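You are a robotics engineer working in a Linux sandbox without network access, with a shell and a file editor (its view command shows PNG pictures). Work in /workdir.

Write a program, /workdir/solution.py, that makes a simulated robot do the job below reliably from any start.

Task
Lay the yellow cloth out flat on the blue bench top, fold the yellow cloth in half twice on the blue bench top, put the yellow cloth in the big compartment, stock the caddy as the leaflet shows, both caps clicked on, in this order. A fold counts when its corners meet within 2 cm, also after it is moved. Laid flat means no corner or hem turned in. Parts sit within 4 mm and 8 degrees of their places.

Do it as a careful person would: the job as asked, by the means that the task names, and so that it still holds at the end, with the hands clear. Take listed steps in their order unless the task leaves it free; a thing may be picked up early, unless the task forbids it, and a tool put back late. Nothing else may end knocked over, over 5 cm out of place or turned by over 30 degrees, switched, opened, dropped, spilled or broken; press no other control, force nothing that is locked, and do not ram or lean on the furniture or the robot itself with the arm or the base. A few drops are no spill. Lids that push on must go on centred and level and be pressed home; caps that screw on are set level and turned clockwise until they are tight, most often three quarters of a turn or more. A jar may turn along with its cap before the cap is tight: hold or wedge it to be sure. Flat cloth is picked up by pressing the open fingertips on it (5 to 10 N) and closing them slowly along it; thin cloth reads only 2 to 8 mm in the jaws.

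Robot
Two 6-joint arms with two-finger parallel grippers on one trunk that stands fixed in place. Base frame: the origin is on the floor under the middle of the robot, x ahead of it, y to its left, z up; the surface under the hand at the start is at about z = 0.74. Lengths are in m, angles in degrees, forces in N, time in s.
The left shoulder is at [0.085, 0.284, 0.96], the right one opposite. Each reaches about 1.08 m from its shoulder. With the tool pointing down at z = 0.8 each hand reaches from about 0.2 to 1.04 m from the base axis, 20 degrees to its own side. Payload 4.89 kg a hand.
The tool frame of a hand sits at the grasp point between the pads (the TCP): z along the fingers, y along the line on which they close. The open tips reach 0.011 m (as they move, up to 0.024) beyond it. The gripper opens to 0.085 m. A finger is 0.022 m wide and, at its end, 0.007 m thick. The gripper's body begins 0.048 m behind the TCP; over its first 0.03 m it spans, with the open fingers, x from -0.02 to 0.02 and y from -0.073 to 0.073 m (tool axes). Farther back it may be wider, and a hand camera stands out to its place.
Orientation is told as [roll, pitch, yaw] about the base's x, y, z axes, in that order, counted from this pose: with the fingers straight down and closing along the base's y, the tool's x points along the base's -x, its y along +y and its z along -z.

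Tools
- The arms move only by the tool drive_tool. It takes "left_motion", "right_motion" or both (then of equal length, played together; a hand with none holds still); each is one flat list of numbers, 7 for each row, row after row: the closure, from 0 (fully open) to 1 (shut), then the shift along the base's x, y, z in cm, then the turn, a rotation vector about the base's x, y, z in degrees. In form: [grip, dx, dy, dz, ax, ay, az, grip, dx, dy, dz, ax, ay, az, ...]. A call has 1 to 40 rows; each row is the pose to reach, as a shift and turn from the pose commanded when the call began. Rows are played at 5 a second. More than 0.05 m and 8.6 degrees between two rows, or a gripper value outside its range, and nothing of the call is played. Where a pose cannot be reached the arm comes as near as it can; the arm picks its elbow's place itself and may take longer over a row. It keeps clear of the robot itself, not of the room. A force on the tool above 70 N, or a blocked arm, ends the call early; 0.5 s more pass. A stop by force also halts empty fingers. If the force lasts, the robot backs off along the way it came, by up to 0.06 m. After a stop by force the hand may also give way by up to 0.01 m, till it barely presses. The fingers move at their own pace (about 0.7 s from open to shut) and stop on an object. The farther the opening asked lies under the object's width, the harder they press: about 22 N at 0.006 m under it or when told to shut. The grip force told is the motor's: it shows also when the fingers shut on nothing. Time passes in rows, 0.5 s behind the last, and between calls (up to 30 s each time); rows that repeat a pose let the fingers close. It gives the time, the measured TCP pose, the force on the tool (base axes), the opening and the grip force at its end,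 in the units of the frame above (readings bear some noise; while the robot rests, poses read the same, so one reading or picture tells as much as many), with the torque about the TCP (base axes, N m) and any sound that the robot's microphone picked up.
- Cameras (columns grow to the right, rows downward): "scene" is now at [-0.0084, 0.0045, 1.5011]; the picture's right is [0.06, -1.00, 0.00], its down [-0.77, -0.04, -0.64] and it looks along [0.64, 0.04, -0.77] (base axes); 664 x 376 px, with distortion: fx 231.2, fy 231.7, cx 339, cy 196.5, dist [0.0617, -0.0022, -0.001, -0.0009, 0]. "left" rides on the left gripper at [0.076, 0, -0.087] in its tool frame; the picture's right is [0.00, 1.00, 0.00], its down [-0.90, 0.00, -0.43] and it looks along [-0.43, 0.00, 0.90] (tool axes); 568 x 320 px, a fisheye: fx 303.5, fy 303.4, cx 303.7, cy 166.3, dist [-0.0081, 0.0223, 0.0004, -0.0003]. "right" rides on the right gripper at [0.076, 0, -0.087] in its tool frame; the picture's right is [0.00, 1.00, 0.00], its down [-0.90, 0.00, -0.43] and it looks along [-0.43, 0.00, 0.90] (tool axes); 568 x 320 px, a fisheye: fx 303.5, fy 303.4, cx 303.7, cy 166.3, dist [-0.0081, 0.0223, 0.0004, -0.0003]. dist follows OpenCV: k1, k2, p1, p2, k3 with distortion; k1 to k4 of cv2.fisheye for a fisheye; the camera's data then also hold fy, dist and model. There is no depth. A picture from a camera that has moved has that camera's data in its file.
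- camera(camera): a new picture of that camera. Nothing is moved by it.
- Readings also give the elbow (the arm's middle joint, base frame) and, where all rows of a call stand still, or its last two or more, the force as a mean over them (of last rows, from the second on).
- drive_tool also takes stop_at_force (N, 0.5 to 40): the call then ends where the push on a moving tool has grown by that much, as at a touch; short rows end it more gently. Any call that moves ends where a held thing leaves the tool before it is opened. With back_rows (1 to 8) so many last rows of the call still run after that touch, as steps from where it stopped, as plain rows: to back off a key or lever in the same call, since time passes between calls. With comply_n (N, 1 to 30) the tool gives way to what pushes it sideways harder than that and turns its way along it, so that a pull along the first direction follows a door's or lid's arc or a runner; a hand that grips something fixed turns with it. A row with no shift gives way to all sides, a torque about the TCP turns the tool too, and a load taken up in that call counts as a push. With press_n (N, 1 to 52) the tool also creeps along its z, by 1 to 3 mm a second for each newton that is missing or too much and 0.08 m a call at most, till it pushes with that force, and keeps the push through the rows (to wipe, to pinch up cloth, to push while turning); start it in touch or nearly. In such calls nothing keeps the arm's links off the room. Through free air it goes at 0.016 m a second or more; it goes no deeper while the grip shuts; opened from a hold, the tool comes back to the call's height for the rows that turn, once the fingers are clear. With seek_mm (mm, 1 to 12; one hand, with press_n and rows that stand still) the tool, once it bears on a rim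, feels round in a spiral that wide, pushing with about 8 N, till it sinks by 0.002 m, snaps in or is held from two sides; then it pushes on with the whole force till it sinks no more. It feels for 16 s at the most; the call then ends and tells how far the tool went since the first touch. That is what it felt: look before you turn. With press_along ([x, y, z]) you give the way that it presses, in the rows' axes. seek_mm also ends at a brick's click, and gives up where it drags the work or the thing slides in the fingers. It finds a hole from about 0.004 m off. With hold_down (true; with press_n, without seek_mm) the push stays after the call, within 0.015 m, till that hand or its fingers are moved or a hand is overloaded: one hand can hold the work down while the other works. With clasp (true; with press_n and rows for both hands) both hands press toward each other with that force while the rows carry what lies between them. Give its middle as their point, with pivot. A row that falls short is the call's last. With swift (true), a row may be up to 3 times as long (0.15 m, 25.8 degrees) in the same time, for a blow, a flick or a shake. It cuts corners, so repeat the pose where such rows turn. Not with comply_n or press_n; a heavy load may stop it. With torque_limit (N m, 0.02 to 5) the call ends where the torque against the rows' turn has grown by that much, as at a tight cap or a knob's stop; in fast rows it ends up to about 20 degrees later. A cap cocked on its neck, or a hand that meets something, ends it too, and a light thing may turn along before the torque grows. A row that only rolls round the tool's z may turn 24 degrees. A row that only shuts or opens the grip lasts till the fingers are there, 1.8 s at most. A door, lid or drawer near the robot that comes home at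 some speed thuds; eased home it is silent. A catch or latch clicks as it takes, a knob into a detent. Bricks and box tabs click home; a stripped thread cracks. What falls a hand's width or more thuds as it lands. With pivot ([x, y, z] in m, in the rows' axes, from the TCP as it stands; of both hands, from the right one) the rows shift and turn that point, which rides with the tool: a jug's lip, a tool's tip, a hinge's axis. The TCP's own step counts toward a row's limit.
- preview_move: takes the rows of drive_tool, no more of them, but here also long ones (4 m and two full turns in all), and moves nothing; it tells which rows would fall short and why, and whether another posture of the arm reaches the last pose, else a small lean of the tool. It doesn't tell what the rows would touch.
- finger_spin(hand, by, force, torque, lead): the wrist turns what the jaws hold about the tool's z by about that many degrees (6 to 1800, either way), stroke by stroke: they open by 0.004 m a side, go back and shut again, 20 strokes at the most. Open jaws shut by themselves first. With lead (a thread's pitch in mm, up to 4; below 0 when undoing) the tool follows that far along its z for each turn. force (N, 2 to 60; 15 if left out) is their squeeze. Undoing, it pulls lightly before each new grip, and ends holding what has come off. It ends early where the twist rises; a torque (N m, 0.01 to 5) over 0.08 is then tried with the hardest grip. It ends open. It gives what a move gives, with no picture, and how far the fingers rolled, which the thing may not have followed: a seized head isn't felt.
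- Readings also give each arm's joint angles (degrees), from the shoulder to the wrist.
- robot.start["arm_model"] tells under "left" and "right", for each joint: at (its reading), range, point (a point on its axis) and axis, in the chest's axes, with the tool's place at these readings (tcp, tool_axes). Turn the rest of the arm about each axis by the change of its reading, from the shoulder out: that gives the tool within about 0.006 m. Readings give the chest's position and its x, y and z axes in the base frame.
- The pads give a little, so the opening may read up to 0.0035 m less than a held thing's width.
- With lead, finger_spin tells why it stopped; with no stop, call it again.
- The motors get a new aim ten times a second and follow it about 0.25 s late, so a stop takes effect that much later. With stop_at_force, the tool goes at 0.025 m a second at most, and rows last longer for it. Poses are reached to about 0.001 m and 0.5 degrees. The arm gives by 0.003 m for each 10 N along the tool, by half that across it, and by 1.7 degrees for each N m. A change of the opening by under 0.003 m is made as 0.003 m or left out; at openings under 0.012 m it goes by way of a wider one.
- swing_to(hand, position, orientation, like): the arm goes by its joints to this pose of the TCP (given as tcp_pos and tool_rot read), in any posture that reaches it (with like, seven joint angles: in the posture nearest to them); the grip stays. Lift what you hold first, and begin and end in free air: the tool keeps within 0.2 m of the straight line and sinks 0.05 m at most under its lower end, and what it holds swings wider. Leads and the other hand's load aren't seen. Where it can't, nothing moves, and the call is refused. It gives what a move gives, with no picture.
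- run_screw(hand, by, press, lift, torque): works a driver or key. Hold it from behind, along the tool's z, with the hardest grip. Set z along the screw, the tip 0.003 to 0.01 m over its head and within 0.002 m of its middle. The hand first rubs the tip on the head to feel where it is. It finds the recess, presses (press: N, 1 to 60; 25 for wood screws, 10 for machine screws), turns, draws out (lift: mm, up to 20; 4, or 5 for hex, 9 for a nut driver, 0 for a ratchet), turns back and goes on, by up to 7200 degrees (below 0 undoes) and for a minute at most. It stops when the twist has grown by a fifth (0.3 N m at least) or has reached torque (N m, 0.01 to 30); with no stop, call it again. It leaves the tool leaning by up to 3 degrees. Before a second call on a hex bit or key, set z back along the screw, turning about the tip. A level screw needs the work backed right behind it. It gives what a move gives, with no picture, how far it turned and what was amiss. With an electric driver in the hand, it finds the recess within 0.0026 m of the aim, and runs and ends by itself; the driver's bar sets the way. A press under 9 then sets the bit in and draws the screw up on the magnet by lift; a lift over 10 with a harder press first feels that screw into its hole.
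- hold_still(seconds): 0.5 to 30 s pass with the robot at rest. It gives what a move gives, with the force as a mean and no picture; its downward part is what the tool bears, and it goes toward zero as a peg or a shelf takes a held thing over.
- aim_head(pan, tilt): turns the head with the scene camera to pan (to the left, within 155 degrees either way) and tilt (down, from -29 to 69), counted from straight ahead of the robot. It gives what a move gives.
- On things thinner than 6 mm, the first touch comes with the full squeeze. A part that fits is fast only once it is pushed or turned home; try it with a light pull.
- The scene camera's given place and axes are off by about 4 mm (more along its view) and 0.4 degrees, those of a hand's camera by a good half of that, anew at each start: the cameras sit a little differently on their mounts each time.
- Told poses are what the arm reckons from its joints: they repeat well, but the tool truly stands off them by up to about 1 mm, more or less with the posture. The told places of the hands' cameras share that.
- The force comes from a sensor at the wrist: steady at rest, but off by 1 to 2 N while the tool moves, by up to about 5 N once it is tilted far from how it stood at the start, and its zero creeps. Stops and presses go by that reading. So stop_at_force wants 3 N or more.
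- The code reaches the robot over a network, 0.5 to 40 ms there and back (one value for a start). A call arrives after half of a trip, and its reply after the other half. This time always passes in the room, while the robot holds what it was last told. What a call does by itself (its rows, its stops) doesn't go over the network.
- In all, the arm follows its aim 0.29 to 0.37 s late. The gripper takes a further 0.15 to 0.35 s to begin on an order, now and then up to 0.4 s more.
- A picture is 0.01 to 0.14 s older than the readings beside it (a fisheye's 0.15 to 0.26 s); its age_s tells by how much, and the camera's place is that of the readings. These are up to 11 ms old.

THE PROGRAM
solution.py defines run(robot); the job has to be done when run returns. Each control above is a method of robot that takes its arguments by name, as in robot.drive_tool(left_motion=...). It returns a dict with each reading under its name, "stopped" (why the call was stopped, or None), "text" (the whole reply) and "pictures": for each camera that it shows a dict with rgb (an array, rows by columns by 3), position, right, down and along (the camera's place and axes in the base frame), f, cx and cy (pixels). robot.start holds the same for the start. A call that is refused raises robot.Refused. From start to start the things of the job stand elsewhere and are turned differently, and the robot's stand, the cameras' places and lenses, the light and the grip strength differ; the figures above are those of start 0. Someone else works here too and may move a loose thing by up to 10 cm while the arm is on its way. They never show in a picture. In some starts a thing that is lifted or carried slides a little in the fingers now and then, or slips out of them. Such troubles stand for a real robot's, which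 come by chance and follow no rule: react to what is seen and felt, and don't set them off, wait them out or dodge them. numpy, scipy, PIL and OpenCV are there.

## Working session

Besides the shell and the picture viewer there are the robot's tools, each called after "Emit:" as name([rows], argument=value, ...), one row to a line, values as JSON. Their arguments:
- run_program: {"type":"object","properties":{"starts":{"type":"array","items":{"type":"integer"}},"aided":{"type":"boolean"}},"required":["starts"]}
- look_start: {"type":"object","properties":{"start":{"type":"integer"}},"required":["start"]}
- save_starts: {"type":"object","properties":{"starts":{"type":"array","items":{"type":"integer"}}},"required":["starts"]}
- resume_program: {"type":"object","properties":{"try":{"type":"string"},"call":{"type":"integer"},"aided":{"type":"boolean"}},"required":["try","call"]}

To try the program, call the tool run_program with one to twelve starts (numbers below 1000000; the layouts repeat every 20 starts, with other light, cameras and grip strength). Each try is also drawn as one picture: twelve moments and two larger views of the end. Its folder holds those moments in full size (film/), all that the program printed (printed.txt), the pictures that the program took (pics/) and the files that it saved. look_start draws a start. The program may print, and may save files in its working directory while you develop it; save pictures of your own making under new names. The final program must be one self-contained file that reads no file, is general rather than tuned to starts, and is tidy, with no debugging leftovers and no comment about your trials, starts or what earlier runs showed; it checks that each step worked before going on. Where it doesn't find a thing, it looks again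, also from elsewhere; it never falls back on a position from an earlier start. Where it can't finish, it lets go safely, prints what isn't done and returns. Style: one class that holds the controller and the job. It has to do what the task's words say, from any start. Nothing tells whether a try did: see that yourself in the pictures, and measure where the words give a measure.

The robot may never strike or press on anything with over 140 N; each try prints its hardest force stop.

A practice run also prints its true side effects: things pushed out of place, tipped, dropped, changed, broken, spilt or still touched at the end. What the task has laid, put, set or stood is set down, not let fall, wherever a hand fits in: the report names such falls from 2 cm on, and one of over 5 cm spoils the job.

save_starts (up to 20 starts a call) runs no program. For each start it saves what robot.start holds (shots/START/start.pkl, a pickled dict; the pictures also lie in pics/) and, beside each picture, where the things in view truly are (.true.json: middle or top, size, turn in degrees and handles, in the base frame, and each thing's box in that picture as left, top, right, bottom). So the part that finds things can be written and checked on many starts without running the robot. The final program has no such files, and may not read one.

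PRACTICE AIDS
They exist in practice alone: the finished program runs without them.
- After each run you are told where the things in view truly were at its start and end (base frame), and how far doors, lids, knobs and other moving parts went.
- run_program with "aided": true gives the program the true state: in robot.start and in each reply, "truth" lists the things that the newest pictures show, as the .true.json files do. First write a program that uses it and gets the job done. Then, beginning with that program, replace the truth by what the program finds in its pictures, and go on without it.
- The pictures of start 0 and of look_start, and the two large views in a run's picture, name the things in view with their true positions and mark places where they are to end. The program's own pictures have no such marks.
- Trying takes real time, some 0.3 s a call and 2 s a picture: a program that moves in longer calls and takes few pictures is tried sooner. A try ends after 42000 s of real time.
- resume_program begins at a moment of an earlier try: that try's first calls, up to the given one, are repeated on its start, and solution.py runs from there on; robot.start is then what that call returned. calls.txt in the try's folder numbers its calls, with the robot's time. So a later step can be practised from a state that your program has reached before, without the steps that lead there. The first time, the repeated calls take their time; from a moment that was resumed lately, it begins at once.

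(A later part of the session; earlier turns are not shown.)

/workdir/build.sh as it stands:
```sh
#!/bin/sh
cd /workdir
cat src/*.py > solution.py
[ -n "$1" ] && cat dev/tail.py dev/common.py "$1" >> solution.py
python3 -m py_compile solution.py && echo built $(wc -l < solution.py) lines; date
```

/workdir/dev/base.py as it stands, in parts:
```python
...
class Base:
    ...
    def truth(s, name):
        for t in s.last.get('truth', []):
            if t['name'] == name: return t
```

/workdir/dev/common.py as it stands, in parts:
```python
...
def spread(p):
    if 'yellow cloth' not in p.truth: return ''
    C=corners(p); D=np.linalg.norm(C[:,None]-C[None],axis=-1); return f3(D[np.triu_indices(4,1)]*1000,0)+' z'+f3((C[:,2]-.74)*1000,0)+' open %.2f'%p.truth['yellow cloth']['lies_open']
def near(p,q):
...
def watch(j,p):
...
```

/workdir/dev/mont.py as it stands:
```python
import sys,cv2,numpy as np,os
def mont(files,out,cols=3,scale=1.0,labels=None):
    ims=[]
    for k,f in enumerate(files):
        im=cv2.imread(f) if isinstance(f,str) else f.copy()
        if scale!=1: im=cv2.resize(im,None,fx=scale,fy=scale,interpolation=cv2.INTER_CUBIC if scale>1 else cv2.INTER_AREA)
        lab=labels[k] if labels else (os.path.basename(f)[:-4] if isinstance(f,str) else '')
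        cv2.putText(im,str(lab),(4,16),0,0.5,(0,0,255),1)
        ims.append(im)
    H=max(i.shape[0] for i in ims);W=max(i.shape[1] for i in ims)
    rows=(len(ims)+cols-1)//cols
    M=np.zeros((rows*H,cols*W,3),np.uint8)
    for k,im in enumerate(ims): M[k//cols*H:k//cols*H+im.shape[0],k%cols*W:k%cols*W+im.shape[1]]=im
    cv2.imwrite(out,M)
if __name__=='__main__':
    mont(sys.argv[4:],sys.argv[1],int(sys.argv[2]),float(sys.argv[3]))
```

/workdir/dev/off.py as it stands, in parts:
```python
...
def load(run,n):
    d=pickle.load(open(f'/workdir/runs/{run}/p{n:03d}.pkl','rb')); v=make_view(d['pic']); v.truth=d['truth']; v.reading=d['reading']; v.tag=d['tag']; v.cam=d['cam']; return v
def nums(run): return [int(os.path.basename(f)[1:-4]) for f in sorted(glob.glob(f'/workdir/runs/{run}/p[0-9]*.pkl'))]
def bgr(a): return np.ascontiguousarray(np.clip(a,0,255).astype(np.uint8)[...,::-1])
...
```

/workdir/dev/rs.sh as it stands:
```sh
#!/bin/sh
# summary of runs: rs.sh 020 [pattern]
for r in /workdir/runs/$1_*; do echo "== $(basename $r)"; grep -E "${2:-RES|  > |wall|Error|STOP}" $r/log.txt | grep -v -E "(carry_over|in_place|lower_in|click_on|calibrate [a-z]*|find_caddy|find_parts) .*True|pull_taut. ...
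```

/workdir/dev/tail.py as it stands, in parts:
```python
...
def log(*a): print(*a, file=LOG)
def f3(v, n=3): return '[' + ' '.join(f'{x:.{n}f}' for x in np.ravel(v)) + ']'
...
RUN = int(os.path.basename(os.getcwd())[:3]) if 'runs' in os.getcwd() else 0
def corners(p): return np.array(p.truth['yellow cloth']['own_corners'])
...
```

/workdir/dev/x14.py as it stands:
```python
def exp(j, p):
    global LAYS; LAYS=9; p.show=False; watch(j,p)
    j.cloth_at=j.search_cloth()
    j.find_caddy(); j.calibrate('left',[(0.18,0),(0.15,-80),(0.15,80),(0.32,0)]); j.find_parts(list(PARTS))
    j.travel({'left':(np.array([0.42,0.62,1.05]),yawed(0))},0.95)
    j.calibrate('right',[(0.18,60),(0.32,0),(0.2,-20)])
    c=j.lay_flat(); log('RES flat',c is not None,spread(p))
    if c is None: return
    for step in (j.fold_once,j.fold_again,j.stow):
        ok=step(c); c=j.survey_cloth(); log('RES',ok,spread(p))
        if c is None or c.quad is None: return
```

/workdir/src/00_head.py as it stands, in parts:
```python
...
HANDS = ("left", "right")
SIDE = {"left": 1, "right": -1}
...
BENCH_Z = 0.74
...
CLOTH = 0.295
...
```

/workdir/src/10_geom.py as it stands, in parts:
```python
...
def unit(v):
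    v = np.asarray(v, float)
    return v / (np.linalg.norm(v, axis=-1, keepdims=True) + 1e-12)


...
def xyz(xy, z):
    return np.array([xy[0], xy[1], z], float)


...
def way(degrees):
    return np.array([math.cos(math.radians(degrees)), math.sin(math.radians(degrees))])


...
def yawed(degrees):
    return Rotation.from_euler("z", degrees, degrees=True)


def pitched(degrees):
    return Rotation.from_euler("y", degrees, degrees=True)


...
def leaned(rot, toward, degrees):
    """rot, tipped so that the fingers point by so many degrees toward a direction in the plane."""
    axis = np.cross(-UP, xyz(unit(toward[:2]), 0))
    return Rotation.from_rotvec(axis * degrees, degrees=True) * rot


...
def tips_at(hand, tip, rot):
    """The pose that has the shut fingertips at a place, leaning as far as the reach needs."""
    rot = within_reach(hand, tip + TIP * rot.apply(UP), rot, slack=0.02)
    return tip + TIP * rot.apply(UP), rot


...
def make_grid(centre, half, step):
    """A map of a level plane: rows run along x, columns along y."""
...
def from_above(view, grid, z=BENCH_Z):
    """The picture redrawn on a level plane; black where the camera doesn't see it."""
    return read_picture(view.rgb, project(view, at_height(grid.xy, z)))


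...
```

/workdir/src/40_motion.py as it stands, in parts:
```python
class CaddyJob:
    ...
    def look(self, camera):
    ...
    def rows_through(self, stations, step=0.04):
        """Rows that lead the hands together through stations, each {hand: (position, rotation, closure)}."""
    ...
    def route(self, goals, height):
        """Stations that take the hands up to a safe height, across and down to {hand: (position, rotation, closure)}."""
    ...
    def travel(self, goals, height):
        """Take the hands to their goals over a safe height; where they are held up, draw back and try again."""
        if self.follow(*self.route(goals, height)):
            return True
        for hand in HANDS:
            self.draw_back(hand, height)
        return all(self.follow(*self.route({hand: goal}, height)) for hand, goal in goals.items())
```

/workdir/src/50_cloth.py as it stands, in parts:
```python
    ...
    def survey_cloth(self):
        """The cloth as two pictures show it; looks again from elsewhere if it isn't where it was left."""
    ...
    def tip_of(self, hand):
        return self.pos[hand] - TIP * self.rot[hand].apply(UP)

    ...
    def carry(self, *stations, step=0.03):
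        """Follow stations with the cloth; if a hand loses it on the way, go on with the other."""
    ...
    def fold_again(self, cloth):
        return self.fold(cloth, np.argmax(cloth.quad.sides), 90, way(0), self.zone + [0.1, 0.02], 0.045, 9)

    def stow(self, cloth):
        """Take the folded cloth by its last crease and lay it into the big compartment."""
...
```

```bash
cd /workdir; for s in 41 44; do grep -E -B1 -A9 "choose_pair" runs/021_start$s/log.txt | tail -n 12 | cut -c1-330;  tac runs/021_start$s/log.txt | sed '/choose_pair/q' | tac | sed -n 10,16p | cut -c1-330; echo; done; grep -E "pull_taut|swing" runs/021_start48/log.txt | cut -c1-200
```

```text
--
  > survey_cloth -> 0.79 [284 239 235 291] wavy 21.0 blunt 30.9 u 6.18 | [278 389 264 264 308 193] z[1 1 1 3] open 0.79
  > choose_pair -> c0+24(-37) c1+40(70) far
#84 t185.8 pinch<lay_flat L[0.4122 -0.2101 0.8139][-0 0 -37] F[0.0 0.1 0.4] g45.1/0 R[0.6528 -0.2201 0.8128][-0 -20 70] F[-0.3 -0.6 1.0] g45.1/0 
#85 t186.8 pinch<lay_flat L[0.4124 -0.2099 0.7789][-0 0 -37] F[-0.4 0.4 0.5] g45.1/0 R[0.6528 -0.2199 0.7772][-0 -20 70] F[-0.4 -0.7 0.8] g45.1/0 
#86 t188.0 pinch<lay_flat L[0.4126 -0.2101 0.7683][-0 0 -37] F[0.1 0.9 0.6] g45.1/0 R[0.6527 -0.2202 0.7666][-0 -20 70] F[-0.2 -0.6 0.6] g45.1/0 
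#87 t194.3 pinch<lay_flat L[0.4144 -0.2106 0.7653][-0 -0 -37] F[3.2 0.3 7.1] g3.2/10 R[0.6514 -0.2200 0.7668][0 -20 70] F[-6.4 -0.1 6.6] g2.8/24 
#88 t195.5 pinch<lay_flat L[0.4129 -0.2098 0.7875][0 -0 -37] F[4.6 0.4 0.2] g3.2/10 R[0.6512 -0.2206 0.7859][0 -20 70] F[-5.6 -0.7 0.1] g2.8/24 
  > pinch -> True 3.2 2.8
#89 t200.6 swing_cloth<spread_out L[0.2873 -0.1805 1.0826][0 0 -116] F[1.0 -3.3 -0.3] g3.2/10 R[0.3378 -0.4103 1.0816][-0 -20 -6] F[-1.9 2.4 -0.8] g2.4/24  right hand out of reach, approached as far as the arm can: row 22 (row 22: the arm would meet the robot's body; short by 0.011 m and 2.0 degrees)
#90 t201.4 swing_cloth<spread_out L[0.2849 -0.1837 1.0826][0 0 -120] F[0.2 -1.8 0.1] g3.2/10 R[0.3378 -0.4106 1.0816][-0 -20 -6] F[-1.6 1.2 -1.2] g2.4/24  right hand out of reach, approached as far as the arm can: row 1 (row 1: the arm would meet the robot's body; short by 0.023 m and 5.0 degrees)
#91 t202.3 swing_cloth<spread_out L[0.2831 -0.1849 1.0836][-0 0 -122] F[1.1 -2.2 0.3] g3.2/10 R[0.3377 -0.4107 1.0816][-0 -20 -6] F[-1.8 1.2 -0.9] g2.4/24  right hand out of reach, approached as far as the arm can: row 1 (row 1: the arm would meet the robot's body; short by 0.023 m and 5.0 degrees)
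#91 t202.3 swing_cloth<spread_out L[0.2831 -0.1849 1.0836][-0 0 -122] F[1.1 -2.2 0.3] g3.2/10 R[0.3377 -0.4107 1.0816][-0 -20 -6] F[-1.8 1.2 -0.9] g2.4/24  right hand out of reach, approached as far as the arm can: row 1 (row 1: the arm would meet the robot's body; short by 0.023 m and 5.0 degrees)
#92 t203.7 let_go<spread_out L[0.2829 -0.1845 1.0833][0 0 -122] F[-0.6 0.3 0.6] g45.1/0 R[0.3375 -0.4115 1.0818][-1 -20 -6] F[-0.7 -1.2 -0.5] g45.1/0 
#93 t205.1 let_go<spread_out L[0.2827 -0.1843 1.1437][0 0 -122] F[0.2 0.4 0.1] g45.1/0 R[0.3373 -0.4114 1.1422][-1 -20 -6] F[-1.1 -1.5 -1.4] g45.1/0 
#94 t209.9 view_cloth<survey_cloth L[0.4500 0.1404 1.0495][-0 -0 0] F[-0.3 0.3 0.6] g85.1/0 R[0.4680 -0.4465 1.1286][-1 25 -90] F[-0.1 -0.3 1.0] g85.1/0 
#95 camera right view_cloth<survey_cloth
#96 t213.6 search_cloth<survey_cloth L[0.4198 0.5502 1.0495][-0 0 0] F[0.0 0.3 0.6] g85.1/0 R[0.4198 -0.5505 1.0497][-0 0 -0] F[0.5 -0.1 0.6] g85.1/0 
#97 camera scene search_cloth<survey_cloth

--
  > survey_cloth -> 0.69 [206 277 210 286] wavy 14.0 blunt 6.1 u 8.91 | [196 336 254 248 314 219] z[4 1 4 2] open 0.69
  > choose_pair -> c0+18(-50) c3+8(58) far
#133 t316.6 pinch<lay_flat L[0.4139 -0.2510 0.8138][0 0 -50] F[-1.3 -0.6 1.5] g45.1/0 R[0.6548 -0.2228 0.8137][0 -10 58] F[0.0 0.4 0.8] g44.8/0 
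#134 t317.6 pinch<lay_flat L[0.4144 -0.2514 0.7793][0 0 -50] F[-1.4 -0.5 1.6] g45.1/0 R[0.6549 -0.2228 0.7789][0 -10 58] F[0.1 0.2 0.7] g44.8/0 
#135 t318.9 pinch<lay_flat L[0.4143 -0.2513 0.7682][0 0 -50] F[-0.8 -0.2 2.0] g45.1/0 R[0.6548 -0.2228 0.7678][0 -10 58] F[0.2 0.2 1.1] g44.8/0 
#136 t323.7 pinch<lay_flat L[0.4164 -0.2508 0.7659][0 -0 -50] F[4.4 1.4 6.9] g3.5/25 R[0.6529 -0.2230 0.7668][0 -10 58] F[-4.9 0.9 6.0] g2.8/25 
#137 t324.9 pinch<lay_flat L[0.4147 -0.2509 0.7881][0 -0 -50] F[6.6 0.3 0.3] g3.5/24 R[0.6534 -0.2229 0.7869][0 -10 58] F[-7.4 -0.5 0.4] g2.8/25 
  > pinch -> True 3.5 2.8
#138 t330.2 swing_cloth<spread_out L[0.2783 -0.1881 1.0829][0 -0 -148] F[-0.6 -4.3 1.5] g3.2/25 R[0.2898 -0.4257 1.0831][-0 -10 -37] F[0.7 4.4 0.5] g2.8/25  right hand out of reach, approached as far as the arm can: row 23 (row 23: the arm would meet the robot's body; short by 0.012 m and 3.0 degrees)
#139 t331.0 swing_cloth<spread_out L[0.2795 -0.1882 1.0841][0 -0 -148] F[-1.4 -3.8 1.4] g3.2/25 R[0.2898 -0.4256 1.0830][0 -10 -36] F[0.9 4.5 0.6] g2.8/24  right hand out of reach, approached as far as the arm can: row 1 (row 1: the arm would meet the robot's body; short by 0.013 m and 3.0 degrees)
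#140 t331.9 swing_cloth<spread_out L[0.2798 -0.1879 1.0852][0 0 -148] F[-1.1 -4.1 0.8] g3.2/25 R[0.2898 -0.4255 1.0830][0 -10 -36] F[1.0 4.9 0.7] g2.8/25  right hand out of reach, approached as far as the arm can: row 1 (row 1: the arm would meet the robot's body; short by 0.014 m and 3.0 degrees)
#140 t331.9 swing_cloth<spread_out L[0.2798 -0.1879 1.0852][0 0 -148] F[-1.1 -4.1 0.8] g3.2/25 R[0.2898 -0.4255 1.0830][0 -10 -36] F[1.0 4.9 0.7] g2.8/25  right hand out of reach, approached as far as the arm can: row 1 (row 1: the arm would meet the robot's body; short by 0.014 m and 3.0 degrees)
#141 t334.8 let_go<spread_out L[0.2795 -0.1884 1.0846][0 0 -148] F[-0.6 0.0 1.0] g44.8/0 R[0.2900 -0.4250 1.0830][0 -10 -36] F[0.6 0.6 0.5] g45.1/0 
#142 t336.3 let_go<spread_out L[0.2800 -0.1865 1.1449][-0 0 -148] F[-0.6 0.0 1.1] g44.8/0 R[0.2889 -0.4274 1.1430][0 -10 -37] F[0.6 0.7 -0.1] g45.1/0 
#143 t341.7 view_cloth<survey_cloth L[0.4502 0.1408 1.0500][-1 0 -0] F[-0.6 -0.1 0.9] g84.7/0 R[0.4676 -0.4475 1.1293][-1 26 -90] F[-0.1 0.0 0.4] g85.1/0 
#144 camera right view_cloth<survey_cloth
#145 t345.4 search_cloth<survey_cloth L[0.4200 0.5510 1.0496][-1 0 -0] F[-1.0 -0.4 0.9] g84.7/0 R[0.4198 -0.5506 1.0503][-0 0 -0] F[0.7 0.6 0.9] g85.1/0 
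#146 camera scene search_cloth<survey_cloth

#40 t78.4 swing_cloth<spread_out L[0.6995 -0.1323 0.9238][0 -10 -60] F[-0.1 0.7 -0.6] g4.4/7 R[0.6356 -0.2664 0.9214][-0 -20 55] F[-1.6 0.9 -0.4] g0.4/0 STOP stopped in row 6 (right hand): the held th
#41 t81.2 swing_cloth<spread_out L[0.8336 -0.2301 1.0760][-6 -48 -30] F[-0.6 -0.6 -0.6] g4.4/7 R[0.8458 -0.3873 1.0816][0 -20 81] F[-2.6 1.2 -0.2] g0.4/0 
#57 t125.6 swing_cloth<spread_out L[0.3140 -0.2421 1.0822][0 -20 -99] F[-0.1 -0.2 0.0] g1.5/35 R[0.3169 -0.3764 1.0817][0 -20 121] F[-1.4 1.9 1.4] g4.4/21 
#58 t128.8 pull_taut<spread_out L[0.3144 -0.1886 1.0824][0 -20 -99] F[0.0 -2.2 1.0] g1.5/35 R[0.3170 -0.4300 1.0819][0 -20 121] F[-2.4 3.1 0.5] g4.1/34 STOP stopped in row 13 (right hand): the force o
#59 t129.7 pull_taut<spread_out L[0.3138 -0.1910 1.0820][0 -20 -99] F[-0.2 -2.3 0.6] g1.5/35 R[0.3175 -0.4279 1.0820][0 -20 121] F[-1.9 2.2 0.6] g4.1/34 
  > pull_taut -> 0.222
#73 t169.5 swing_cloth<spread_out L[0.8360 -0.1752 1.0778][-4 -38 -31] F[-0.5 -1.4 -0.3] g1.5/10 R[0.8468 -0.4343 1.0837][-0 0 46] F[-1.7 1.7 0.3] g3.0/33 
#74 t170.6 pull_taut<spread_out L[0.8360 -0.1735 1.0777][-4 -38 -31] F[0.5 -2.0 0.4] g1.5/10 R[0.8469 -0.4367 1.0835][-0 0 46] F[-1.2 1.2 0.1] g3.0/34 STOP stopped in row 3 (right hand): the force on 
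#75 t171.5 pull_taut<spread_out L[0.8358 -0.1751 1.0779][-4 -38 -31] F[0.3 -0.2 0.1] g1.5/10 R[0.8475 -0.4349 1.0836][-0 0 46] F[-0.9 0.3 0.4] g3.0/33 
  > pull_taut -> 0.251
#89 t211.2 swing_cloth<spread_out L[0.3099 -0.1799 1.0824][0 0 -131] F[0.5 -5.1 0.0] g2.2/5 R[0.3125 -0.4386 1.0828][0 -0 -44] F[0.1 5.1 0.0] g1.9/34 
#90 t212.3 pull_taut<spread_out L[0.3103 -0.1781 1.0827][0 0 -131] F[0.7 0.2 -0.1] g0.7/0 R[0.3120 -0.4405 1.0827][-0 0 -44] F[-0.4 -0.3 -0.1] g1.9/35 STOP stopped in row 3 (right hand): the force on 
#91 t213.2 pull_taut<spread_out L[0.3108 -0.1794 1.0821][0 0 -131] F[1.0 0.4 0.0] g0.7/0 R[0.3123 -0.4390 1.0828][-0 0 -44] F[0.0 -0.3 0.2] g1.9/34 
  > pull_taut -> 0.260
#117 t274.3 swing_cloth<spread_out L[0.8362 -0.2297 1.0759][20 -45 -80] F[0.1 0.0 -0.3] g3.7/11 R[0.8449 -0.3802 1.0823][0 -10 72] F[-2.2 0.7 0.5] g1.5/35 
#118 t276.1 pull_taut<spread_out L[0.8365 -0.2096 1.0766][20 -45 -80] F[0.5 -1.9 1.0] g3.7/11 R[0.8448 -0.3999 1.0824][0 -10 72] F[-1.5 2.6 0.5] g1.5/35 STOP stopped in row 6 (left hand): the force on
#119 t277.0 pull_taut<spread_out L[0.8361 -0.2121 1.0761][20 -45 -80] F[0.5 -1.0 1.0] g3.7/11 R[0.8454 -0.3976 1.0825][0 -10 72] F[-1.6 1.7 0.4] g1.5/35 
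  > pull_taut -> 0.168
#140 t330.6 swing_cloth<spread_out L[0.3145 -0.2195 1.0812][0 -10 -151] F[-0.1 -2.2 -0.4] g2.2/11 R[0.3157 -0.4003 1.0835][0 10 -48] F[-1.6 2.0 0.0] g2.2/35 
#141 t331.7 pull_taut<spread_out L[0.3147 -0.2189 1.0815][0 -10 -151] F[0.0 -2.4 0.5] g2.2/11 R[0.3152 -0.4016 1.0831][0 10 -48] F[-1.8 2.8 -0.3] g2.2/35 STOP stopped in row 3 (left hand): the force o
#142 t332.6 pull_taut<spread_out L[0.3145 -0.2205 1.0810][0 -10 -151] F[0.5 -0.3 0.4] g1.9/10 R[0.3158 -0.3998 1.0833][0 10 -48] F[-1.9 1.1 1.0] g2.2/35 
  > pull_taut -> 0.173
#156 t371.0 swing_cloth<spread_out L[0.6848 -0.2508 1.0796][-25 -12 -9] F[-0.6 1.0 0.2] g0.0/24 R[0.6930 -0.3888 1.0829][-0 -20 60] F[-2.8 -0.7 0.3] g2.2/35 STOP stopped in row 16 (left hand): the hel
#157 t372.9 swing_cloth<spread_out L[0.8382 -0.2375 1.0777][-29 -31 -8] F[-0.7 -0.8 -0.3] g0.0/24 R[0.8425 -0.3760 1.0821][0 -20 55] F[-3.1 0.1 0.0] g2.2/34 
#173 t410.1 swing_cloth<spread_out L[0.8353 -0.2215 1.0761][6 -45 -52] F[-0.8 -2.3 -0.4] g3.0/15 R[0.8467 -0.3863 1.0832][-1 0 -150] F[-1.1 3.0 0.2] g8.1/20 
#174 t411.1 pull_taut<spread_out L[0.8354 -0.2208 1.0756][6 -46 -52] F[0.2 -2.8 1.2] g2.2/25 R[0.8479 -0.3868 1.0829][-1 0 -150] F[-1.3 3.1 0.7] g8.1/21 STOP stopped in row 3 (left hand): the force on
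#175 t412.0 pull_taut<spread_out L[0.8353 -0.2228 1.0765][6 -45 -52] F[0.8 0.4 -0.1] g2.2/35 R[0.8469 -0.3851 1.0836][-1 0 -149] F[-1.4 -0.4 0.1] g7.8/20 
  > pull_taut -> 0.150
```

```bash
cd /workdir; cat >> dev/common.py <<'E'
def restore(j,run):
    L=open(f'/workdir/runs/{run}/log.txt').read().split('\n'); import re
    fits=[[np.array(x.split(),float) for x in re.findall(r'\[([^\]]*)\]',l)] for l in L if '.. fit_caddy' in l]
    j.caddy=fits[1][0]; j.trim={'left':fits[1][1]/1000,'right':fits[2][1]/1000}
    j.zone=np.array([l for l in L if 'choose_zone' in l][0].split('[')[1].split(']')[0].split(),float); j.free[:]=True
def cs(p): return ''.join(f3((c-[0,0,.74])*1000,0) for c in corners(p))
E
cat > dev/x15.py <<'E'
def exp(j, p):
    p.show=False; restore(j,'021_start46'); watch(j,p)
    j.cloth_at=j.zone,CLOTH
    c=j.survey_cloth()
    def shots(t):
        j.look('left'); j.look('right'); log('RES',t,f3(j.tip_of('left')*1000,0),cs(p))
    def lay(ends, rots, forward, hang, slide, floor=BENCH_Z, clear=0.009):
        path = ((hang + slide, hang + 0.03), (hang + slide, hang + 0.004), (hang + slide/2, hang - 0.008), (hang - 0.008, hang - 0.02),(0.7*hang,0.65*hang),
                (0.45 * hang, 0.42 * hang), (0.015, 0.015), (0, clear))
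        for back,up in path:
            j.carry({hand: tips_at(hand, xyz(end - back * forward, floor + up), rots[hand]) for hand, end in ends.items()},step=0.02)
            if back>0.02: shots(back)
        return True
    j.lay_down=lay
    j.fold_again(c); c=j.survey_cloth(); log('RES',cs(p))
E
./build.sh dev/x15.py
```

```text
built 1615 lines
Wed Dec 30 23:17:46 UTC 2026
```

Emit:
resume_program(try="runs/021_start46", call=99, aided=true)

```text
start 46: the program ran to its end; ended at 248 s after 38 calls; force stops 0; side effects: none; picture: runs/022_start46/film.png
truly, at the start (base frame, m): yellow cloth middle [0.535, -0.118, 0.761], its own corners [[0.434, -0.134, 0.741], [0.541, -0.131, 0.741], [0.609, -0.034, 0.765], [0.488, -0.17, 0.741]], 21% lying open; blue bench top top [0.73, 0.27, 0.74], turned -90.0 degrees; big compartment top [0.622, 0.241, 0.748], turned -99.0 degrees; cleaning caddy middle [0.613, 0.183, 0.756], turned -99.0 degrees; spray bottle middle [0.439, 0.3, 0.794], turned -107.0 degrees; dust puffer middle [0.418, 0.242, 0.8], turned -90.0 degrees; gel pot middle [0.418, 0.054, 0.766], turned -90.0 degrees; key brush middle [0.36, 0.118, 0.781], turned 38.0 degrees; swab tube middle [0.418, 0.148, 0.783], turned -90.0 degrees; spray cap middle [0.418, 0.35, 0.756], turned -90.0 degrees; swab tube cap middle [0.418, 0.107, 0.752], turned -90.0 degrees; stock tray middle [0.418, 0.2, 0.746], turned -90.0 degrees; caddy leaflet middle [0.886, 0.183, 0.873], turned -82.0 degrees
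truly, at the end (base frame, m): yellow cloth middle [0.57, -0.196, 0.745], its own corners [[0.504, -0.266, 0.741], [0.49, -0.25, 0.741], [0.497, -0.263, 0.747], [0.501, -0.268, 0.756]], 27% lying open; blue bench top top [0.73, 0.27, 0.74], turned -90.0 degrees; big compartment top [0.622, 0.241, 0.748], turned -99.0 degrees; cleaning caddy middle [0.613, 0.183, 0.756], turned -99.0 degrees; spray bottle middle [0.439, 0.3, 0.794], turned -107.0 degrees; dust puffer middle [0.418, 0.242, 0.8], turned -90.0 degrees; gel pot middle [0.418, 0.054, 0.766], turned -90.0 degrees; key brush middle [0.36, 0.118, 0.781], turned 38.0 degrees; swab tube middle [0.418, 0.148, 0.783], turned -90.0 degrees; spray cap middle [0.418, 0.35, 0.756], turned -90.0 degrees; swab tube cap middle [0.418, 0.107, 0.752], turned -90.0 degrees; stock tray middle [0.418, 0.2, 0.746], turned -90.0 degrees
```

```bash
cd /workdir; dev/rs.sh 022 'RES|Error|survey_cloth ->|pinch ->' 170; python3 - <<'E'
exec(open('/workdir/dev/off.py').read())
run='022_start46'; V=[load(run,n) for n in nums(run)]
V=[v for v in V if 'shots' in v.tag]
ims=[bgr(v.rgb[:,110:500]) for v in V if v.cam=='left']+[bgr(v.rgb[:,110:500]) for v in V if v.cam=='right']
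mont(ims,'/workdir/tmp/a.png',len(ims)//2,0.8,[str(i) for i in range(len(ims))])
E
```

```text
== 022_start46
S 0.52 [153 296 150 300] wavy 2.1 blunt 5.3 u 16.56 | [10 298 295 295 292 12] z[8 1 3 11] open 0.50
pinch -> True 3.6 2.9
RES 0.18 [452 -133 900] [480 -271 31][468 -258 23][445 -266 28][439 -273 34]
RES 0.18 [452 -133 874] [477 -271 4][464 -258 1][436 -265 2][433 -272 8]
RES 0.155 [477 -133 862] [477 -273 1][467 -259 1][436 -265 1][433 -271 3]
RES 0.122 [510 -133 850] [478 -272 1][476 -259 1][444 -266 1][441 -272 10]
RES 0.091 [541 -133 824] [481 -272 1][482 -259 1][447 -266 3][449 -273 10]
RES 0.0585 [574 -133 795] [489 -273 1][490 -260 1][457 -266 1][459 -272 11]
S 0.27 [155 155 149 152] wavy 4.2 blunt 9.6 u 12.19 | [21 10 15 16 26 11] z[1 1 7 16] open 0.27
RES [504 -266 1][490 -250 1][497 -263 7][501 -268 16]
```

View /workdir/tmp/a.png

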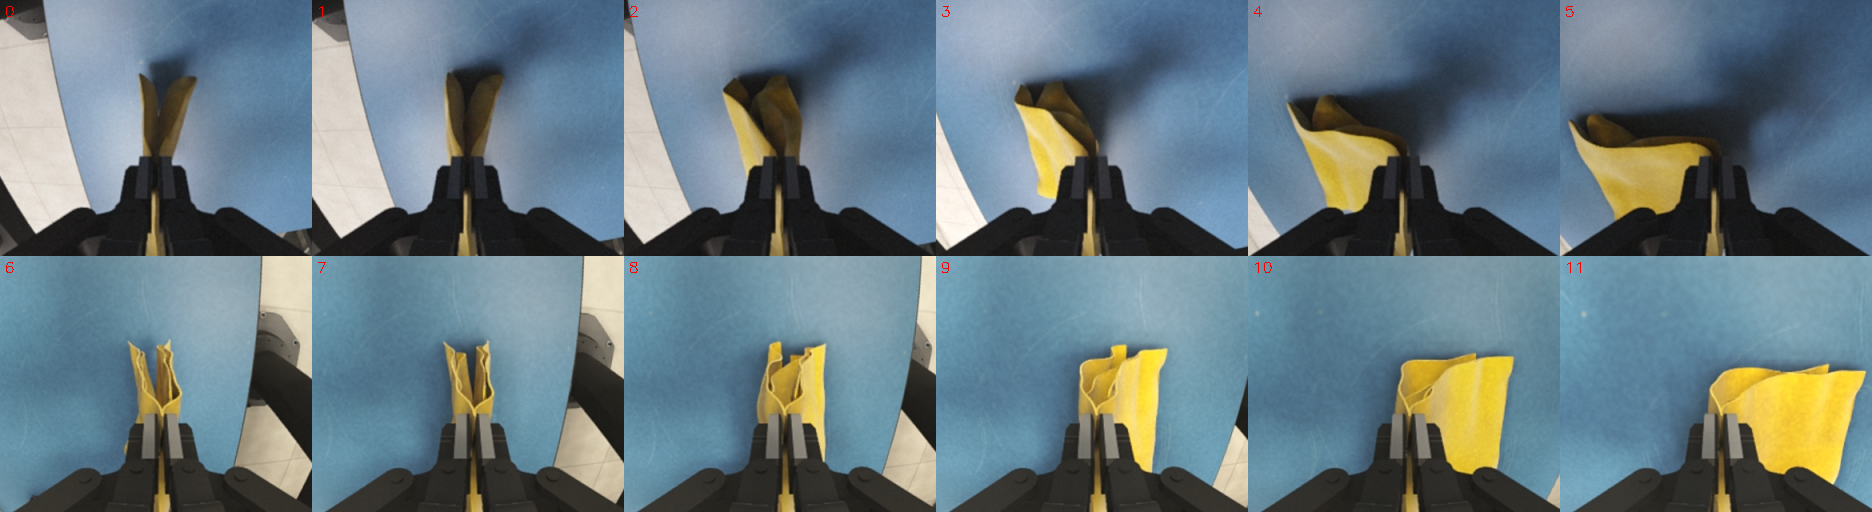

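```bash
cd /workdir; python3 - <<'E'
exec(open('/workdir/dev/off.py').read())
ims=[];labs=[]
for run,n in (('021_start55',120),('021_start55',171),('021_start40',142),('021_start40',176),('021_start57',174),('021_start47',137),('021_start49',67),('021_start46',83)):
    v=load(run,n); C=np.array(v.truth['yellow cloth']['own_corners'])
    for k,c in enumerate(C):
        g=make_grid(c[:2]+0.015*unit(C.mean(0)-c)[:2],0.04,0.0004); im=bgr(from_above(v,g)[::-1,::-1]); ims.append(im); labs.append(f'{run[9:]}#{n} c{k} z{(c[2]-.74)*1000:.0f}')
mont(ims,'/workdir/tmp/a.png',8,1,labs)
E
```

```text
(no output)
```

View /workdir/tmp/a.png

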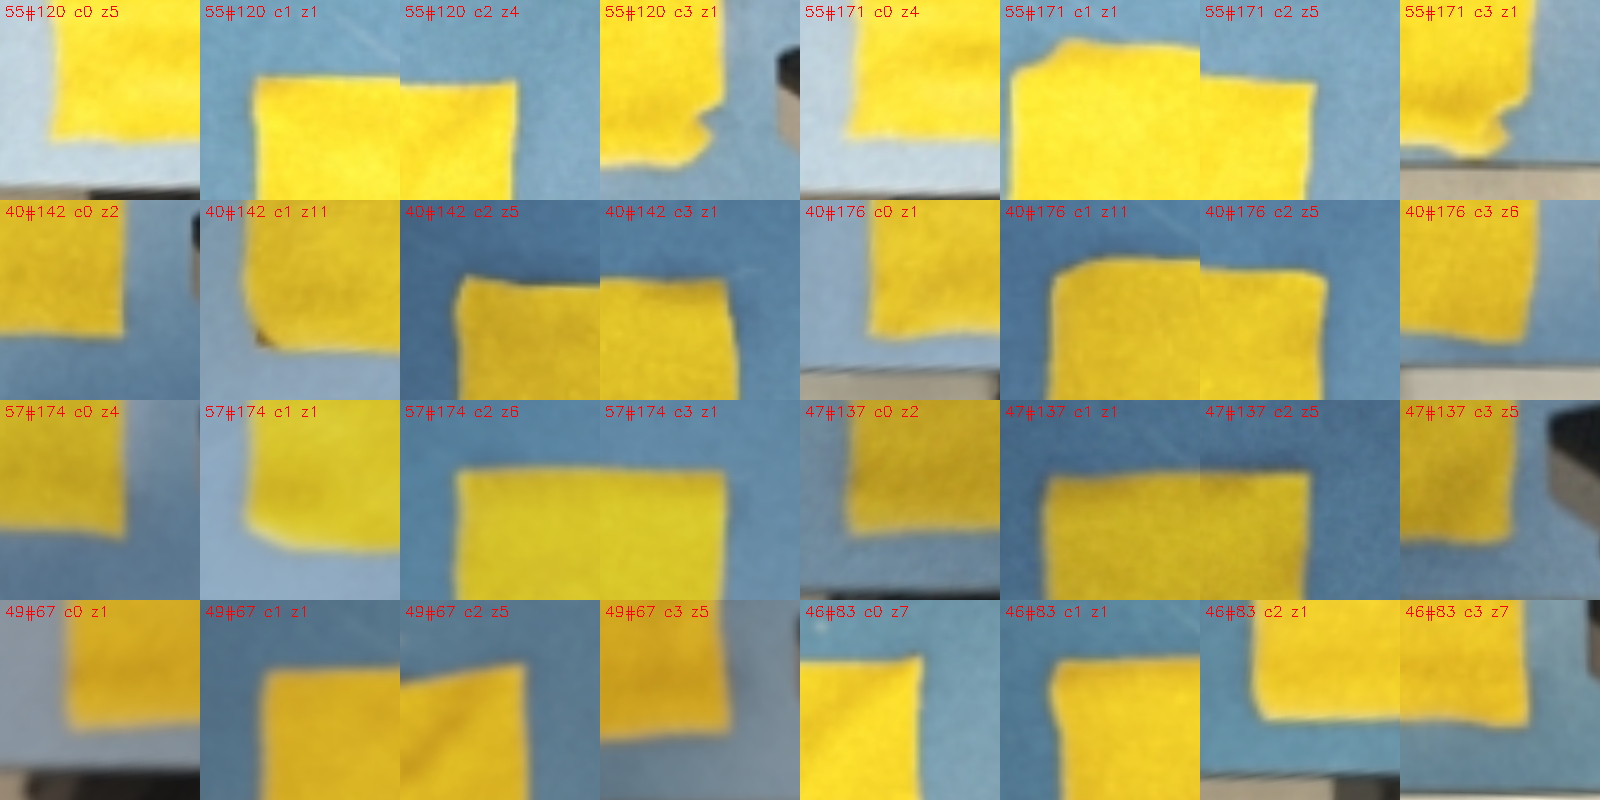

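```bash
cd /workdir; cat > dev/x16.py <<'E'
def exp(j, p):
    p.show=False; restore(j,'021_start46'); watch(j,p); V=RUN-23
    j.cloth_at=j.zone,CLOTH
    c=j.survey_cloth(); old=j.lay_down
    def lay(ends, rots, forward, hang, slide, floor=BENCH_Z, clear=0.009):
        if V==0:
            e=0.33; L=0.21; ends={h:np.array([e+L,q[1]]) for h,q in ends.items()}
            path=((L+0.05,0.16),(L+0.05,0.03),(L,0.015),(0.03,0.013),(0,0.009))
        elif V==1:
            path=((0.27,0.16),(0.27,0.127),(0.19,0.122),(0.11,0.085),(0.03,0.022),(0,0.009))
        else:
            path=((0.25,0.16),(0.25,0.132),(0.19,0.120),(0.12,0.06),(0.08,0.02),(0,0.009))
        st=[{hand: tips_at(hand, xyz(end - back * forward, floor + up), rots[hand]) for hand, end in ends.items()} for back,up in path]
        j.carry(st[0]); log('RES hang',cs(p)); j.carry(*st[1:],step=0.012); log('RES laid',cs(p))
        return True
    j.lay_down=lay
    j.fold_again(c); c=j.survey_cloth(); log('RES',cs(p))
    j.lay_down=old; j.stow(c); c=j.survey_cloth(); log('RES',cs(p))
E
./build.sh dev/x16.py
cat > dev/fv.py <<'E'
# fv.py RUNGLOB... : survey pictures after each RES with true corners
exec(open('/workdir/dev/off.py').read())
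rows=[]; S=int(os.environ.get('S',230)); H=float(os.environ.get('H',0.115))
for d in sorted(sum([glob.glob(f'/workdir/runs/{a}*') for a in sys.argv[1:]],[])):
    run=os.path.basename(d); last=None; row=[]
    for l in open(d+'/log.txt'):
        if 'camera right' in l and 'view_cloth' in l: last=int(l.split()[0][1:])
        if '> survey_cloth' in l and last:
            v=load(run,last); t=v.truth['yellow cloth']; last0=last; last=None
            if t['lies_open']>0.4 or 'RES flat' not in open(d+'/log.txt').read().split(f'#{last0} ')[0] and run[:3] in os.environ.get('FULL',''): continue
            C=np.array(t['own_corners']); g=make_grid(t['centre'][:2],H,2*H/S); im=bgr(from_above(v,g,C[:,2].mean())[::-1,::-1]); px=lambda p:tuple(int(x) for x in (np.array(g.shape)-1-(np.array(p[:2])-g.corner)/g.step)[::-1])
            for k,p in enumerate(C): cv2.putText(im,str(k),px(p),0,0.4,(0,0,255),1); cv2.circle(im,px(p),1,(0,0,255),-1)
            cv2.putText(im,f'{run[:3]}/{run[9:]} #{last0} {1000*np.linalg.norm(C[:,None]-C[None],axis=-1).max():.0f}',(2,12),0,0.45,(255,255,255),1); row.append(im)
    rows+=row
n=int(os.environ.get('N',6)); rows+=[rows[0]*0]*(-len(rows)%n)
cv2.imwrite('/workdir/tmp/a.png',np.vstack([np.hstack(rows[i:i+n]) for i in range(0,len(rows),n)]))
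E
```

```text
built 1618 lines
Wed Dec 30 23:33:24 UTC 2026
```

Emit:
resume_program(try="runs/021_start46", call=99, aided=true)

```text
start 46: the program ran to its end; ended at 285 s after 37 calls; force stops 0; side effects: none; picture: runs/023_start46/film.png
truly, at the start (base frame, m): yellow cloth middle [0.535, -0.118, 0.761], its own corners [[0.434, -0.134, 0.741], [0.541, -0.131, 0.741], [0.609, -0.034, 0.765], [0.488, -0.17, 0.741]], 21% lying open; blue bench top top [0.73, 0.27, 0.74], turned -90.0 degrees; big compartment top [0.622, 0.241, 0.748], turned -99.0 degrees; cleaning caddy middle [0.613, 0.183, 0.756], turned -99.0 degrees; spray bottle middle [0.439, 0.3, 0.794], turned -107.0 degrees; dust puffer middle [0.418, 0.242, 0.8], turned -90.0 degrees; gel pot middle [0.418, 0.054, 0.766], turned -90.0 degrees; key brush middle [0.36, 0.118, 0.781], turned 38.0 degrees; swab tube middle [0.418, 0.148, 0.783], turned -90.0 degrees; spray cap middle [0.418, 0.35, 0.756], turned -90.0 degrees; swab tube cap middle [0.418, 0.107, 0.752], turned -90.0 degrees; stock tray middle [0.418, 0.2, 0.746], turned -90.0 degrees; caddy leaflet middle [0.886, 0.183, 0.873], turned -82.0 degrees
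truly, at the end (base frame, m): yellow cloth middle [0.622, 0.232, 0.753], its own corners [[0.547, 0.172, 0.749], [0.54, 0.172, 0.749], [0.558, 0.164, 0.756], [0.556, 0.18, 0.768]], 26% lying open; blue bench top top [0.73, 0.27, 0.74], turned -90.0 degrees; big compartment top [0.622, 0.241, 0.748], turned -99.0 degrees; cleaning caddy middle [0.613, 0.183, 0.756], turned -99.0 degrees; spray bottle middle [0.439, 0.3, 0.794], turned -107.0 degrees; dust puffer middle [0.418, 0.242, 0.8], turned -90.0 degrees; gel pot middle [0.418, 0.054, 0.766], turned -90.0 degrees; key brush middle [0.36, 0.118, 0.781], turned 38.0 degrees; swab tube middle [0.418, 0.148, 0.783], turned -90.0 degrees; spray cap middle [0.418, 0.35, 0.756], turned -90.0 degrees; swab tube cap middle [0.418, 0.107, 0.752], turned -90.0 degrees; caddy leaflet middle [0.886, 0.183, 0.873], turned -82.0 degrees; stock tray middle [0.418, 0.2, 0.746], turned -90.0 degrees; orange staff t-shirt middle [0.727, 0.897, 0.788], its own corners (two of the hem, then the upper outer ends) [[0.736, 0.803, 0.748], [0.708, 0.907, 0.746], [0.857, 0.817, 0.756], [0.668, 0.828, 0.745]], the middle of its top edge [0.76, 1.008, 0.748], 12% lying open
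```

Emit:
resume_program(try="runs/021_start46", call=99, aided=true)

```text
start 46: the program ran to its end; ended at 282 s after 37 calls; force stops 0; side effects: none; picture: runs/024_start46/film.png
truly, at the start (base frame, m): yellow cloth middle [0.535, -0.118, 0.761], its own corners [[0.434, -0.134, 0.741], [0.541, -0.131, 0.741], [0.609, -0.034, 0.765], [0.488, -0.17, 0.741]], 21% lying open; blue bench top top [0.73, 0.27, 0.74], turned -90.0 degrees; big compartment top [0.622, 0.241, 0.748], turned -99.0 degrees; cleaning caddy middle [0.613, 0.183, 0.756], turned -99.0 degrees; spray bottle middle [0.439, 0.3, 0.794], turned -107.0 degrees; dust puffer middle [0.418, 0.242, 0.8], turned -90.0 degrees; gel pot middle [0.418, 0.054, 0.766], turned -90.0 degrees; key brush middle [0.36, 0.118, 0.781], turned 38.0 degrees; swab tube middle [0.418, 0.148, 0.783], turned -90.0 degrees; spray cap middle [0.418, 0.35, 0.756], turned -90.0 degrees; swab tube cap middle [0.418, 0.107, 0.752], turned -90.0 degrees; stock tray middle [0.418, 0.2, 0.746], turned -90.0 degrees; caddy leaflet middle [0.886, 0.183, 0.873], turned -82.0 degrees
truly, at the end (base frame, m): yellow cloth middle [0.617, 0.249, 0.762], its own corners [[0.541, 0.183, 0.749], [0.532, 0.261, 0.749], [0.532, 0.247, 0.761], [0.538, 0.19, 0.752]], 26% lying open; blue bench top top [0.73, 0.27, 0.74], turned -90.0 degrees; big compartment top [0.622, 0.241, 0.748], turned -99.0 degrees; cleaning caddy middle [0.613, 0.183, 0.756], turned -99.0 degrees; spray bottle middle [0.439, 0.3, 0.794], turned -107.0 degrees; dust puffer middle [0.418, 0.242, 0.8], turned -90.0 degrees; gel pot middle [0.418, 0.054, 0.766], turned -90.0 degrees; key brush middle [0.36, 0.118, 0.781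], turned 38.0 degrees; swab tube middle [0.418, 0.148, 0.783], turned -90.0 degrees; spray cap middle [0.418, 0.35, 0.756], turned -90.0 degrees; swab tube cap middle [0.418, 0.107, 0.752], turned -90.0 degrees; caddy leaflet middle [0.886, 0.183, 0.873], turned -82.0 degrees; stock tray middle [0.418, 0.2, 0.746], turned -90.0 degrees; orange staff t-shirt middle [0.727, 0.897, 0.788], its own corners (two of the hem, then the upper outer ends) [[0.736, 0.803, 0.748], [0.708, 0.907, 0.746], [0.857, 0.817, 0.756], [0.668, 0.828, 0.745]], the middle of its top edge [0.76, 1.008, 0.748], 12% lying open
```

Emit:
resume_program(try="runs/021_start46", call=99, aided=true)

```text
start 46: the program ran to its end; ended at 282 s after 37 calls; force stops 0; side effects: none; picture: runs/025_start46/film.png
truly, at the start (base frame, m): yellow cloth middle [0.535, -0.118, 0.761], its own corners [[0.434, -0.134, 0.741], [0.541, -0.131, 0.741], [0.609, -0.034, 0.765], [0.488, -0.17, 0.741]], 21% lying open; blue bench top top [0.73, 0.27, 0.74], turned -90.0 degrees; big compartment top [0.622, 0.241, 0.748], turned -99.0 degrees; cleaning caddy middle [0.613, 0.183, 0.756], turned -99.0 degrees; spray bottle middle [0.439, 0.3, 0.794], turned -107.0 degrees; dust puffer middle [0.418, 0.242, 0.8], turned -90.0 degrees; gel pot middle [0.418, 0.054, 0.766], turned -90.0 degrees; key brush middle [0.36, 0.118, 0.781], turned 38.0 degrees; swab tube middle [0.418, 0.148, 0.783], turned -90.0 degrees; spray cap middle [0.418, 0.35, 0.756], turned -90.0 degrees; swab tube cap middle [0.418, 0.107, 0.752], turned -90.0 degrees; stock tray middle [0.418, 0.2, 0.746], turned -90.0 degrees; caddy leaflet middle [0.886, 0.183, 0.873], turned -82.0 degrees
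truly, at the end (base frame, m): yellow cloth middle [0.623, 0.259, 0.759], its own corners [[0.561, 0.179, 0.749], [0.542, 0.252, 0.749], [0.53, 0.267, 0.763], [0.542, 0.192, 0.75]], 29% lying open; blue bench top top [0.73, 0.27, 0.74], turned -90.0 degrees; big compartment top [0.622, 0.241, 0.748], turned -99.0 degrees; cleaning caddy middle [0.613, 0.183, 0.756], turned -99.0 degrees; spray bottle middle [0.439, 0.3, 0.794], turned -107.0 degrees; dust puffer middle [0.418, 0.242, 0.8], turned -90.0 degrees; gel pot middle [0.418, 0.054, 0.766], turned -90.0 degrees; key brush middle [0.36, 0.118, 0.781], turned 38.0 degrees; swab tube middle [0.418, 0.148, 0.783], turned -90.0 degrees; spray cap middle [0.418, 0.35, 0.756], turned -90.0 degrees; swab tube cap middle [0.418, 0.107, 0.752], turned -90.0 degrees; caddy leaflet middle [0.886, 0.183, 0.873], turned -82.0 degrees; stock tray middle [0.418, 0.2, 0.746], turned -90.0 degrees; orange staff t-shirt middle [0.727, 0.897, 0.788], its own corners (two of the hem, then the upper outer ends) [[0.736, 0.803, 0.748], [0.708, 0.907, 0.746], [0.857, 0.817, 0.756], [0.668, 0.828, 0.745]], the middle of its top edge [0.76, 1.008, 0.748], 12% lying open
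```

```bash
cd /workdir; for r in 023 024 025; do dev/rs.sh $r 'RES|Error|survey_cloth ->|pinch ->' 170; done; python3 dev/fv.py 023 024 025
```

```text
== 023_start46
S 0.52 [152 298 150 298] wavy 1.5 blunt 5.1 u 16.46 | [10 298 295 295 292 12] z[8 1 3 11] open 0.50
pinch -> True 3.2 3.2
RES hang [304 -278 34][290 -268 25][269 -270 29][263 -276 32]
RES laid [418 -278 1][406 -266 2][408 -267 9][409 -269 15]
S 0.27 [161 145 149 153] wavy 1.3 blunt 8.9 u 12.48 | [17 17 19 7 14 6] z[1 2 9 15] open 0.27
RES [417 -278 1][405 -266 2][407 -267 9][408 -269 15]
pinch -> True 3.2 4.7
S 0.28 [153 151 157 161] wavy 4.8 blunt 7.5 u 11.97 | [7 15 22 21 26 20] z[9 9 16 28] open 0.26
RES [547 172 9][540 172 9][558 164 16][556 180 28]
== 024_start46
S 0.52 [152 296 150 298] wavy 1.8 blunt 5.4 u 16.43 | [10 298 295 295 292 12] z[8 1 3 11] open 0.50
pinch -> True 3.2 3.2
RES hang [385 -272 30][368 -259 21][350 -266 27][347 -274 34]
RES laid [505 -270 1][506 -238 1][496 -262 6][500 -267 14]
S 0.27 [149 153 150 156] wavy 3.2 blunt 8.6 u 12.13 | [32 14 16 26 32 11] z[1 1 6 15] open 0.26
RES [503 -269 1][504 -237 1][493 -260 6][497 -265 15]
pinch -> True 3.2 2.5
S 0.29 [151 161 170 161] wavy 19.0 blunt 23.6 u 11.96 | [79 66 8 18 71 58] z[9 9 21 12] open 0.26
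RES [541 183 9][532 261 9][532 247 21][538 190 12]
== 025_start46
S 0.52 [152 296 151 298] wavy 1.5 blunt 5.1 u 16.39 | [10 298 295 295 292 12] z[8 1 3 11] open 0.50
pinch -> True 3.6 2.9
RES hang [408 -270 29][386 -221 1][372 -223 1][365 -268 30]
RES laid [503 -265 1][470 -206 1][468 -210 6][499 -261 6]
S 0.30 [166 159 165 158] wavy 25.9 blunt 19.8 u 11.41 | [68 66 9 8 62 60] z[1 1 7 8] open 0.30
RES [503 -265 1][470 -206 1][467 -210 7][498 -261 8]
pinch -> True 4.0 2.5
S 0.33 [158 172 175 176] wavy 19.3 blunt 26.1 u 11.42 | [75 94 23 24 60 77] z[9 9 23 10] open 0.29
RES [561 179 9][542 252 9][530 267 23][542 192 10]
```

View /workdir/tmp/a.png

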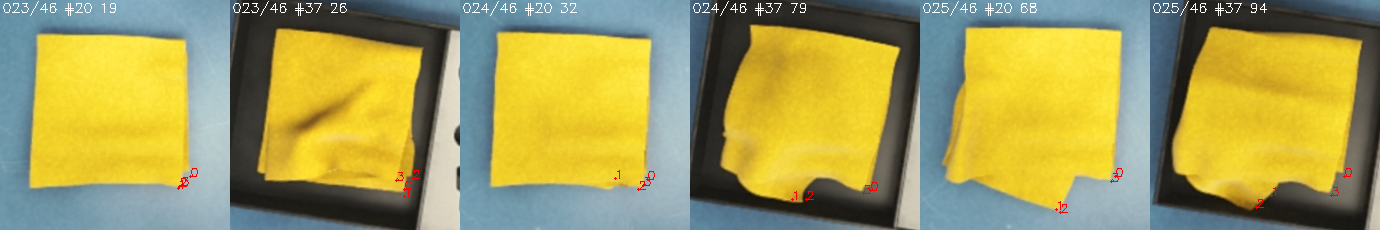

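```bash
cd /workdir
cat > dev/x17.py <<'E'
def exp(j, p):
    def prev(goal):
        rows=j.rows_through(j.route(goal,0.95),0.3)
        mo={}
        for h,poses in rows.items():
            poses=poses[::max(1,len(poses)//12)]+poses[-1:]
            mo[h+'_motion']=[float(n) for g,pos,rot in poses for n in (g,*(100*(pos-j.pos[h])),*(rot*j.rot[h].inv()).as_rotvec(degrees=True))]
        return p.r.preview_move(**mo)
    first=True
    j.travel({'left':(np.array([0.45,0.0,1.0]),yawed(-90),1.0),'right':(np.array([0.45,-0.3,1.0]),yawed(90),1.0)},0.95)
    for name,half,yl,yr,zs in (('fold2',0.058,-90,90,(0.78,0.92)),('fold1',0.133,-90,90,(0.78,0.92)),('fold1b',0.133,-90,-90,(0.78,0.92)),('pt',0.13,-135,-45,(1.08,)),('pt2',0.13,-45,45,(1.08,))):
      for y in (-0.15,-0.31):
        out=[]
        for lean in (0,20):
          for z in zs:
            s=''
            for x in (0.2,0.23,0.26,0.29,0.32,0.35):
                pit={'fold2':-10}.get(name,0)
                g={h:(np.array([x,y+SIDE[h]*half,z]),leaned(yawed(yw)*pitched(pit),way(180),lean)) for h,yw in zip(HANDS,(yl,yr))}
                r=prev(g); t=r['text']
                if first: log('RES',t[:400],list(r)); first=False
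                s+='B' if 'body' in t else 'O' if 'other arm' in t else 'x' if 'short' in t and 'no row' not in t.lower() else '.'
            out.append(f'lean{lean} z{z} {s}')
        log('RES',name,y,*out)
E
./build.sh dev/x17.py
```

```text
built 1624 lines
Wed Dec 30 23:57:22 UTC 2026
```

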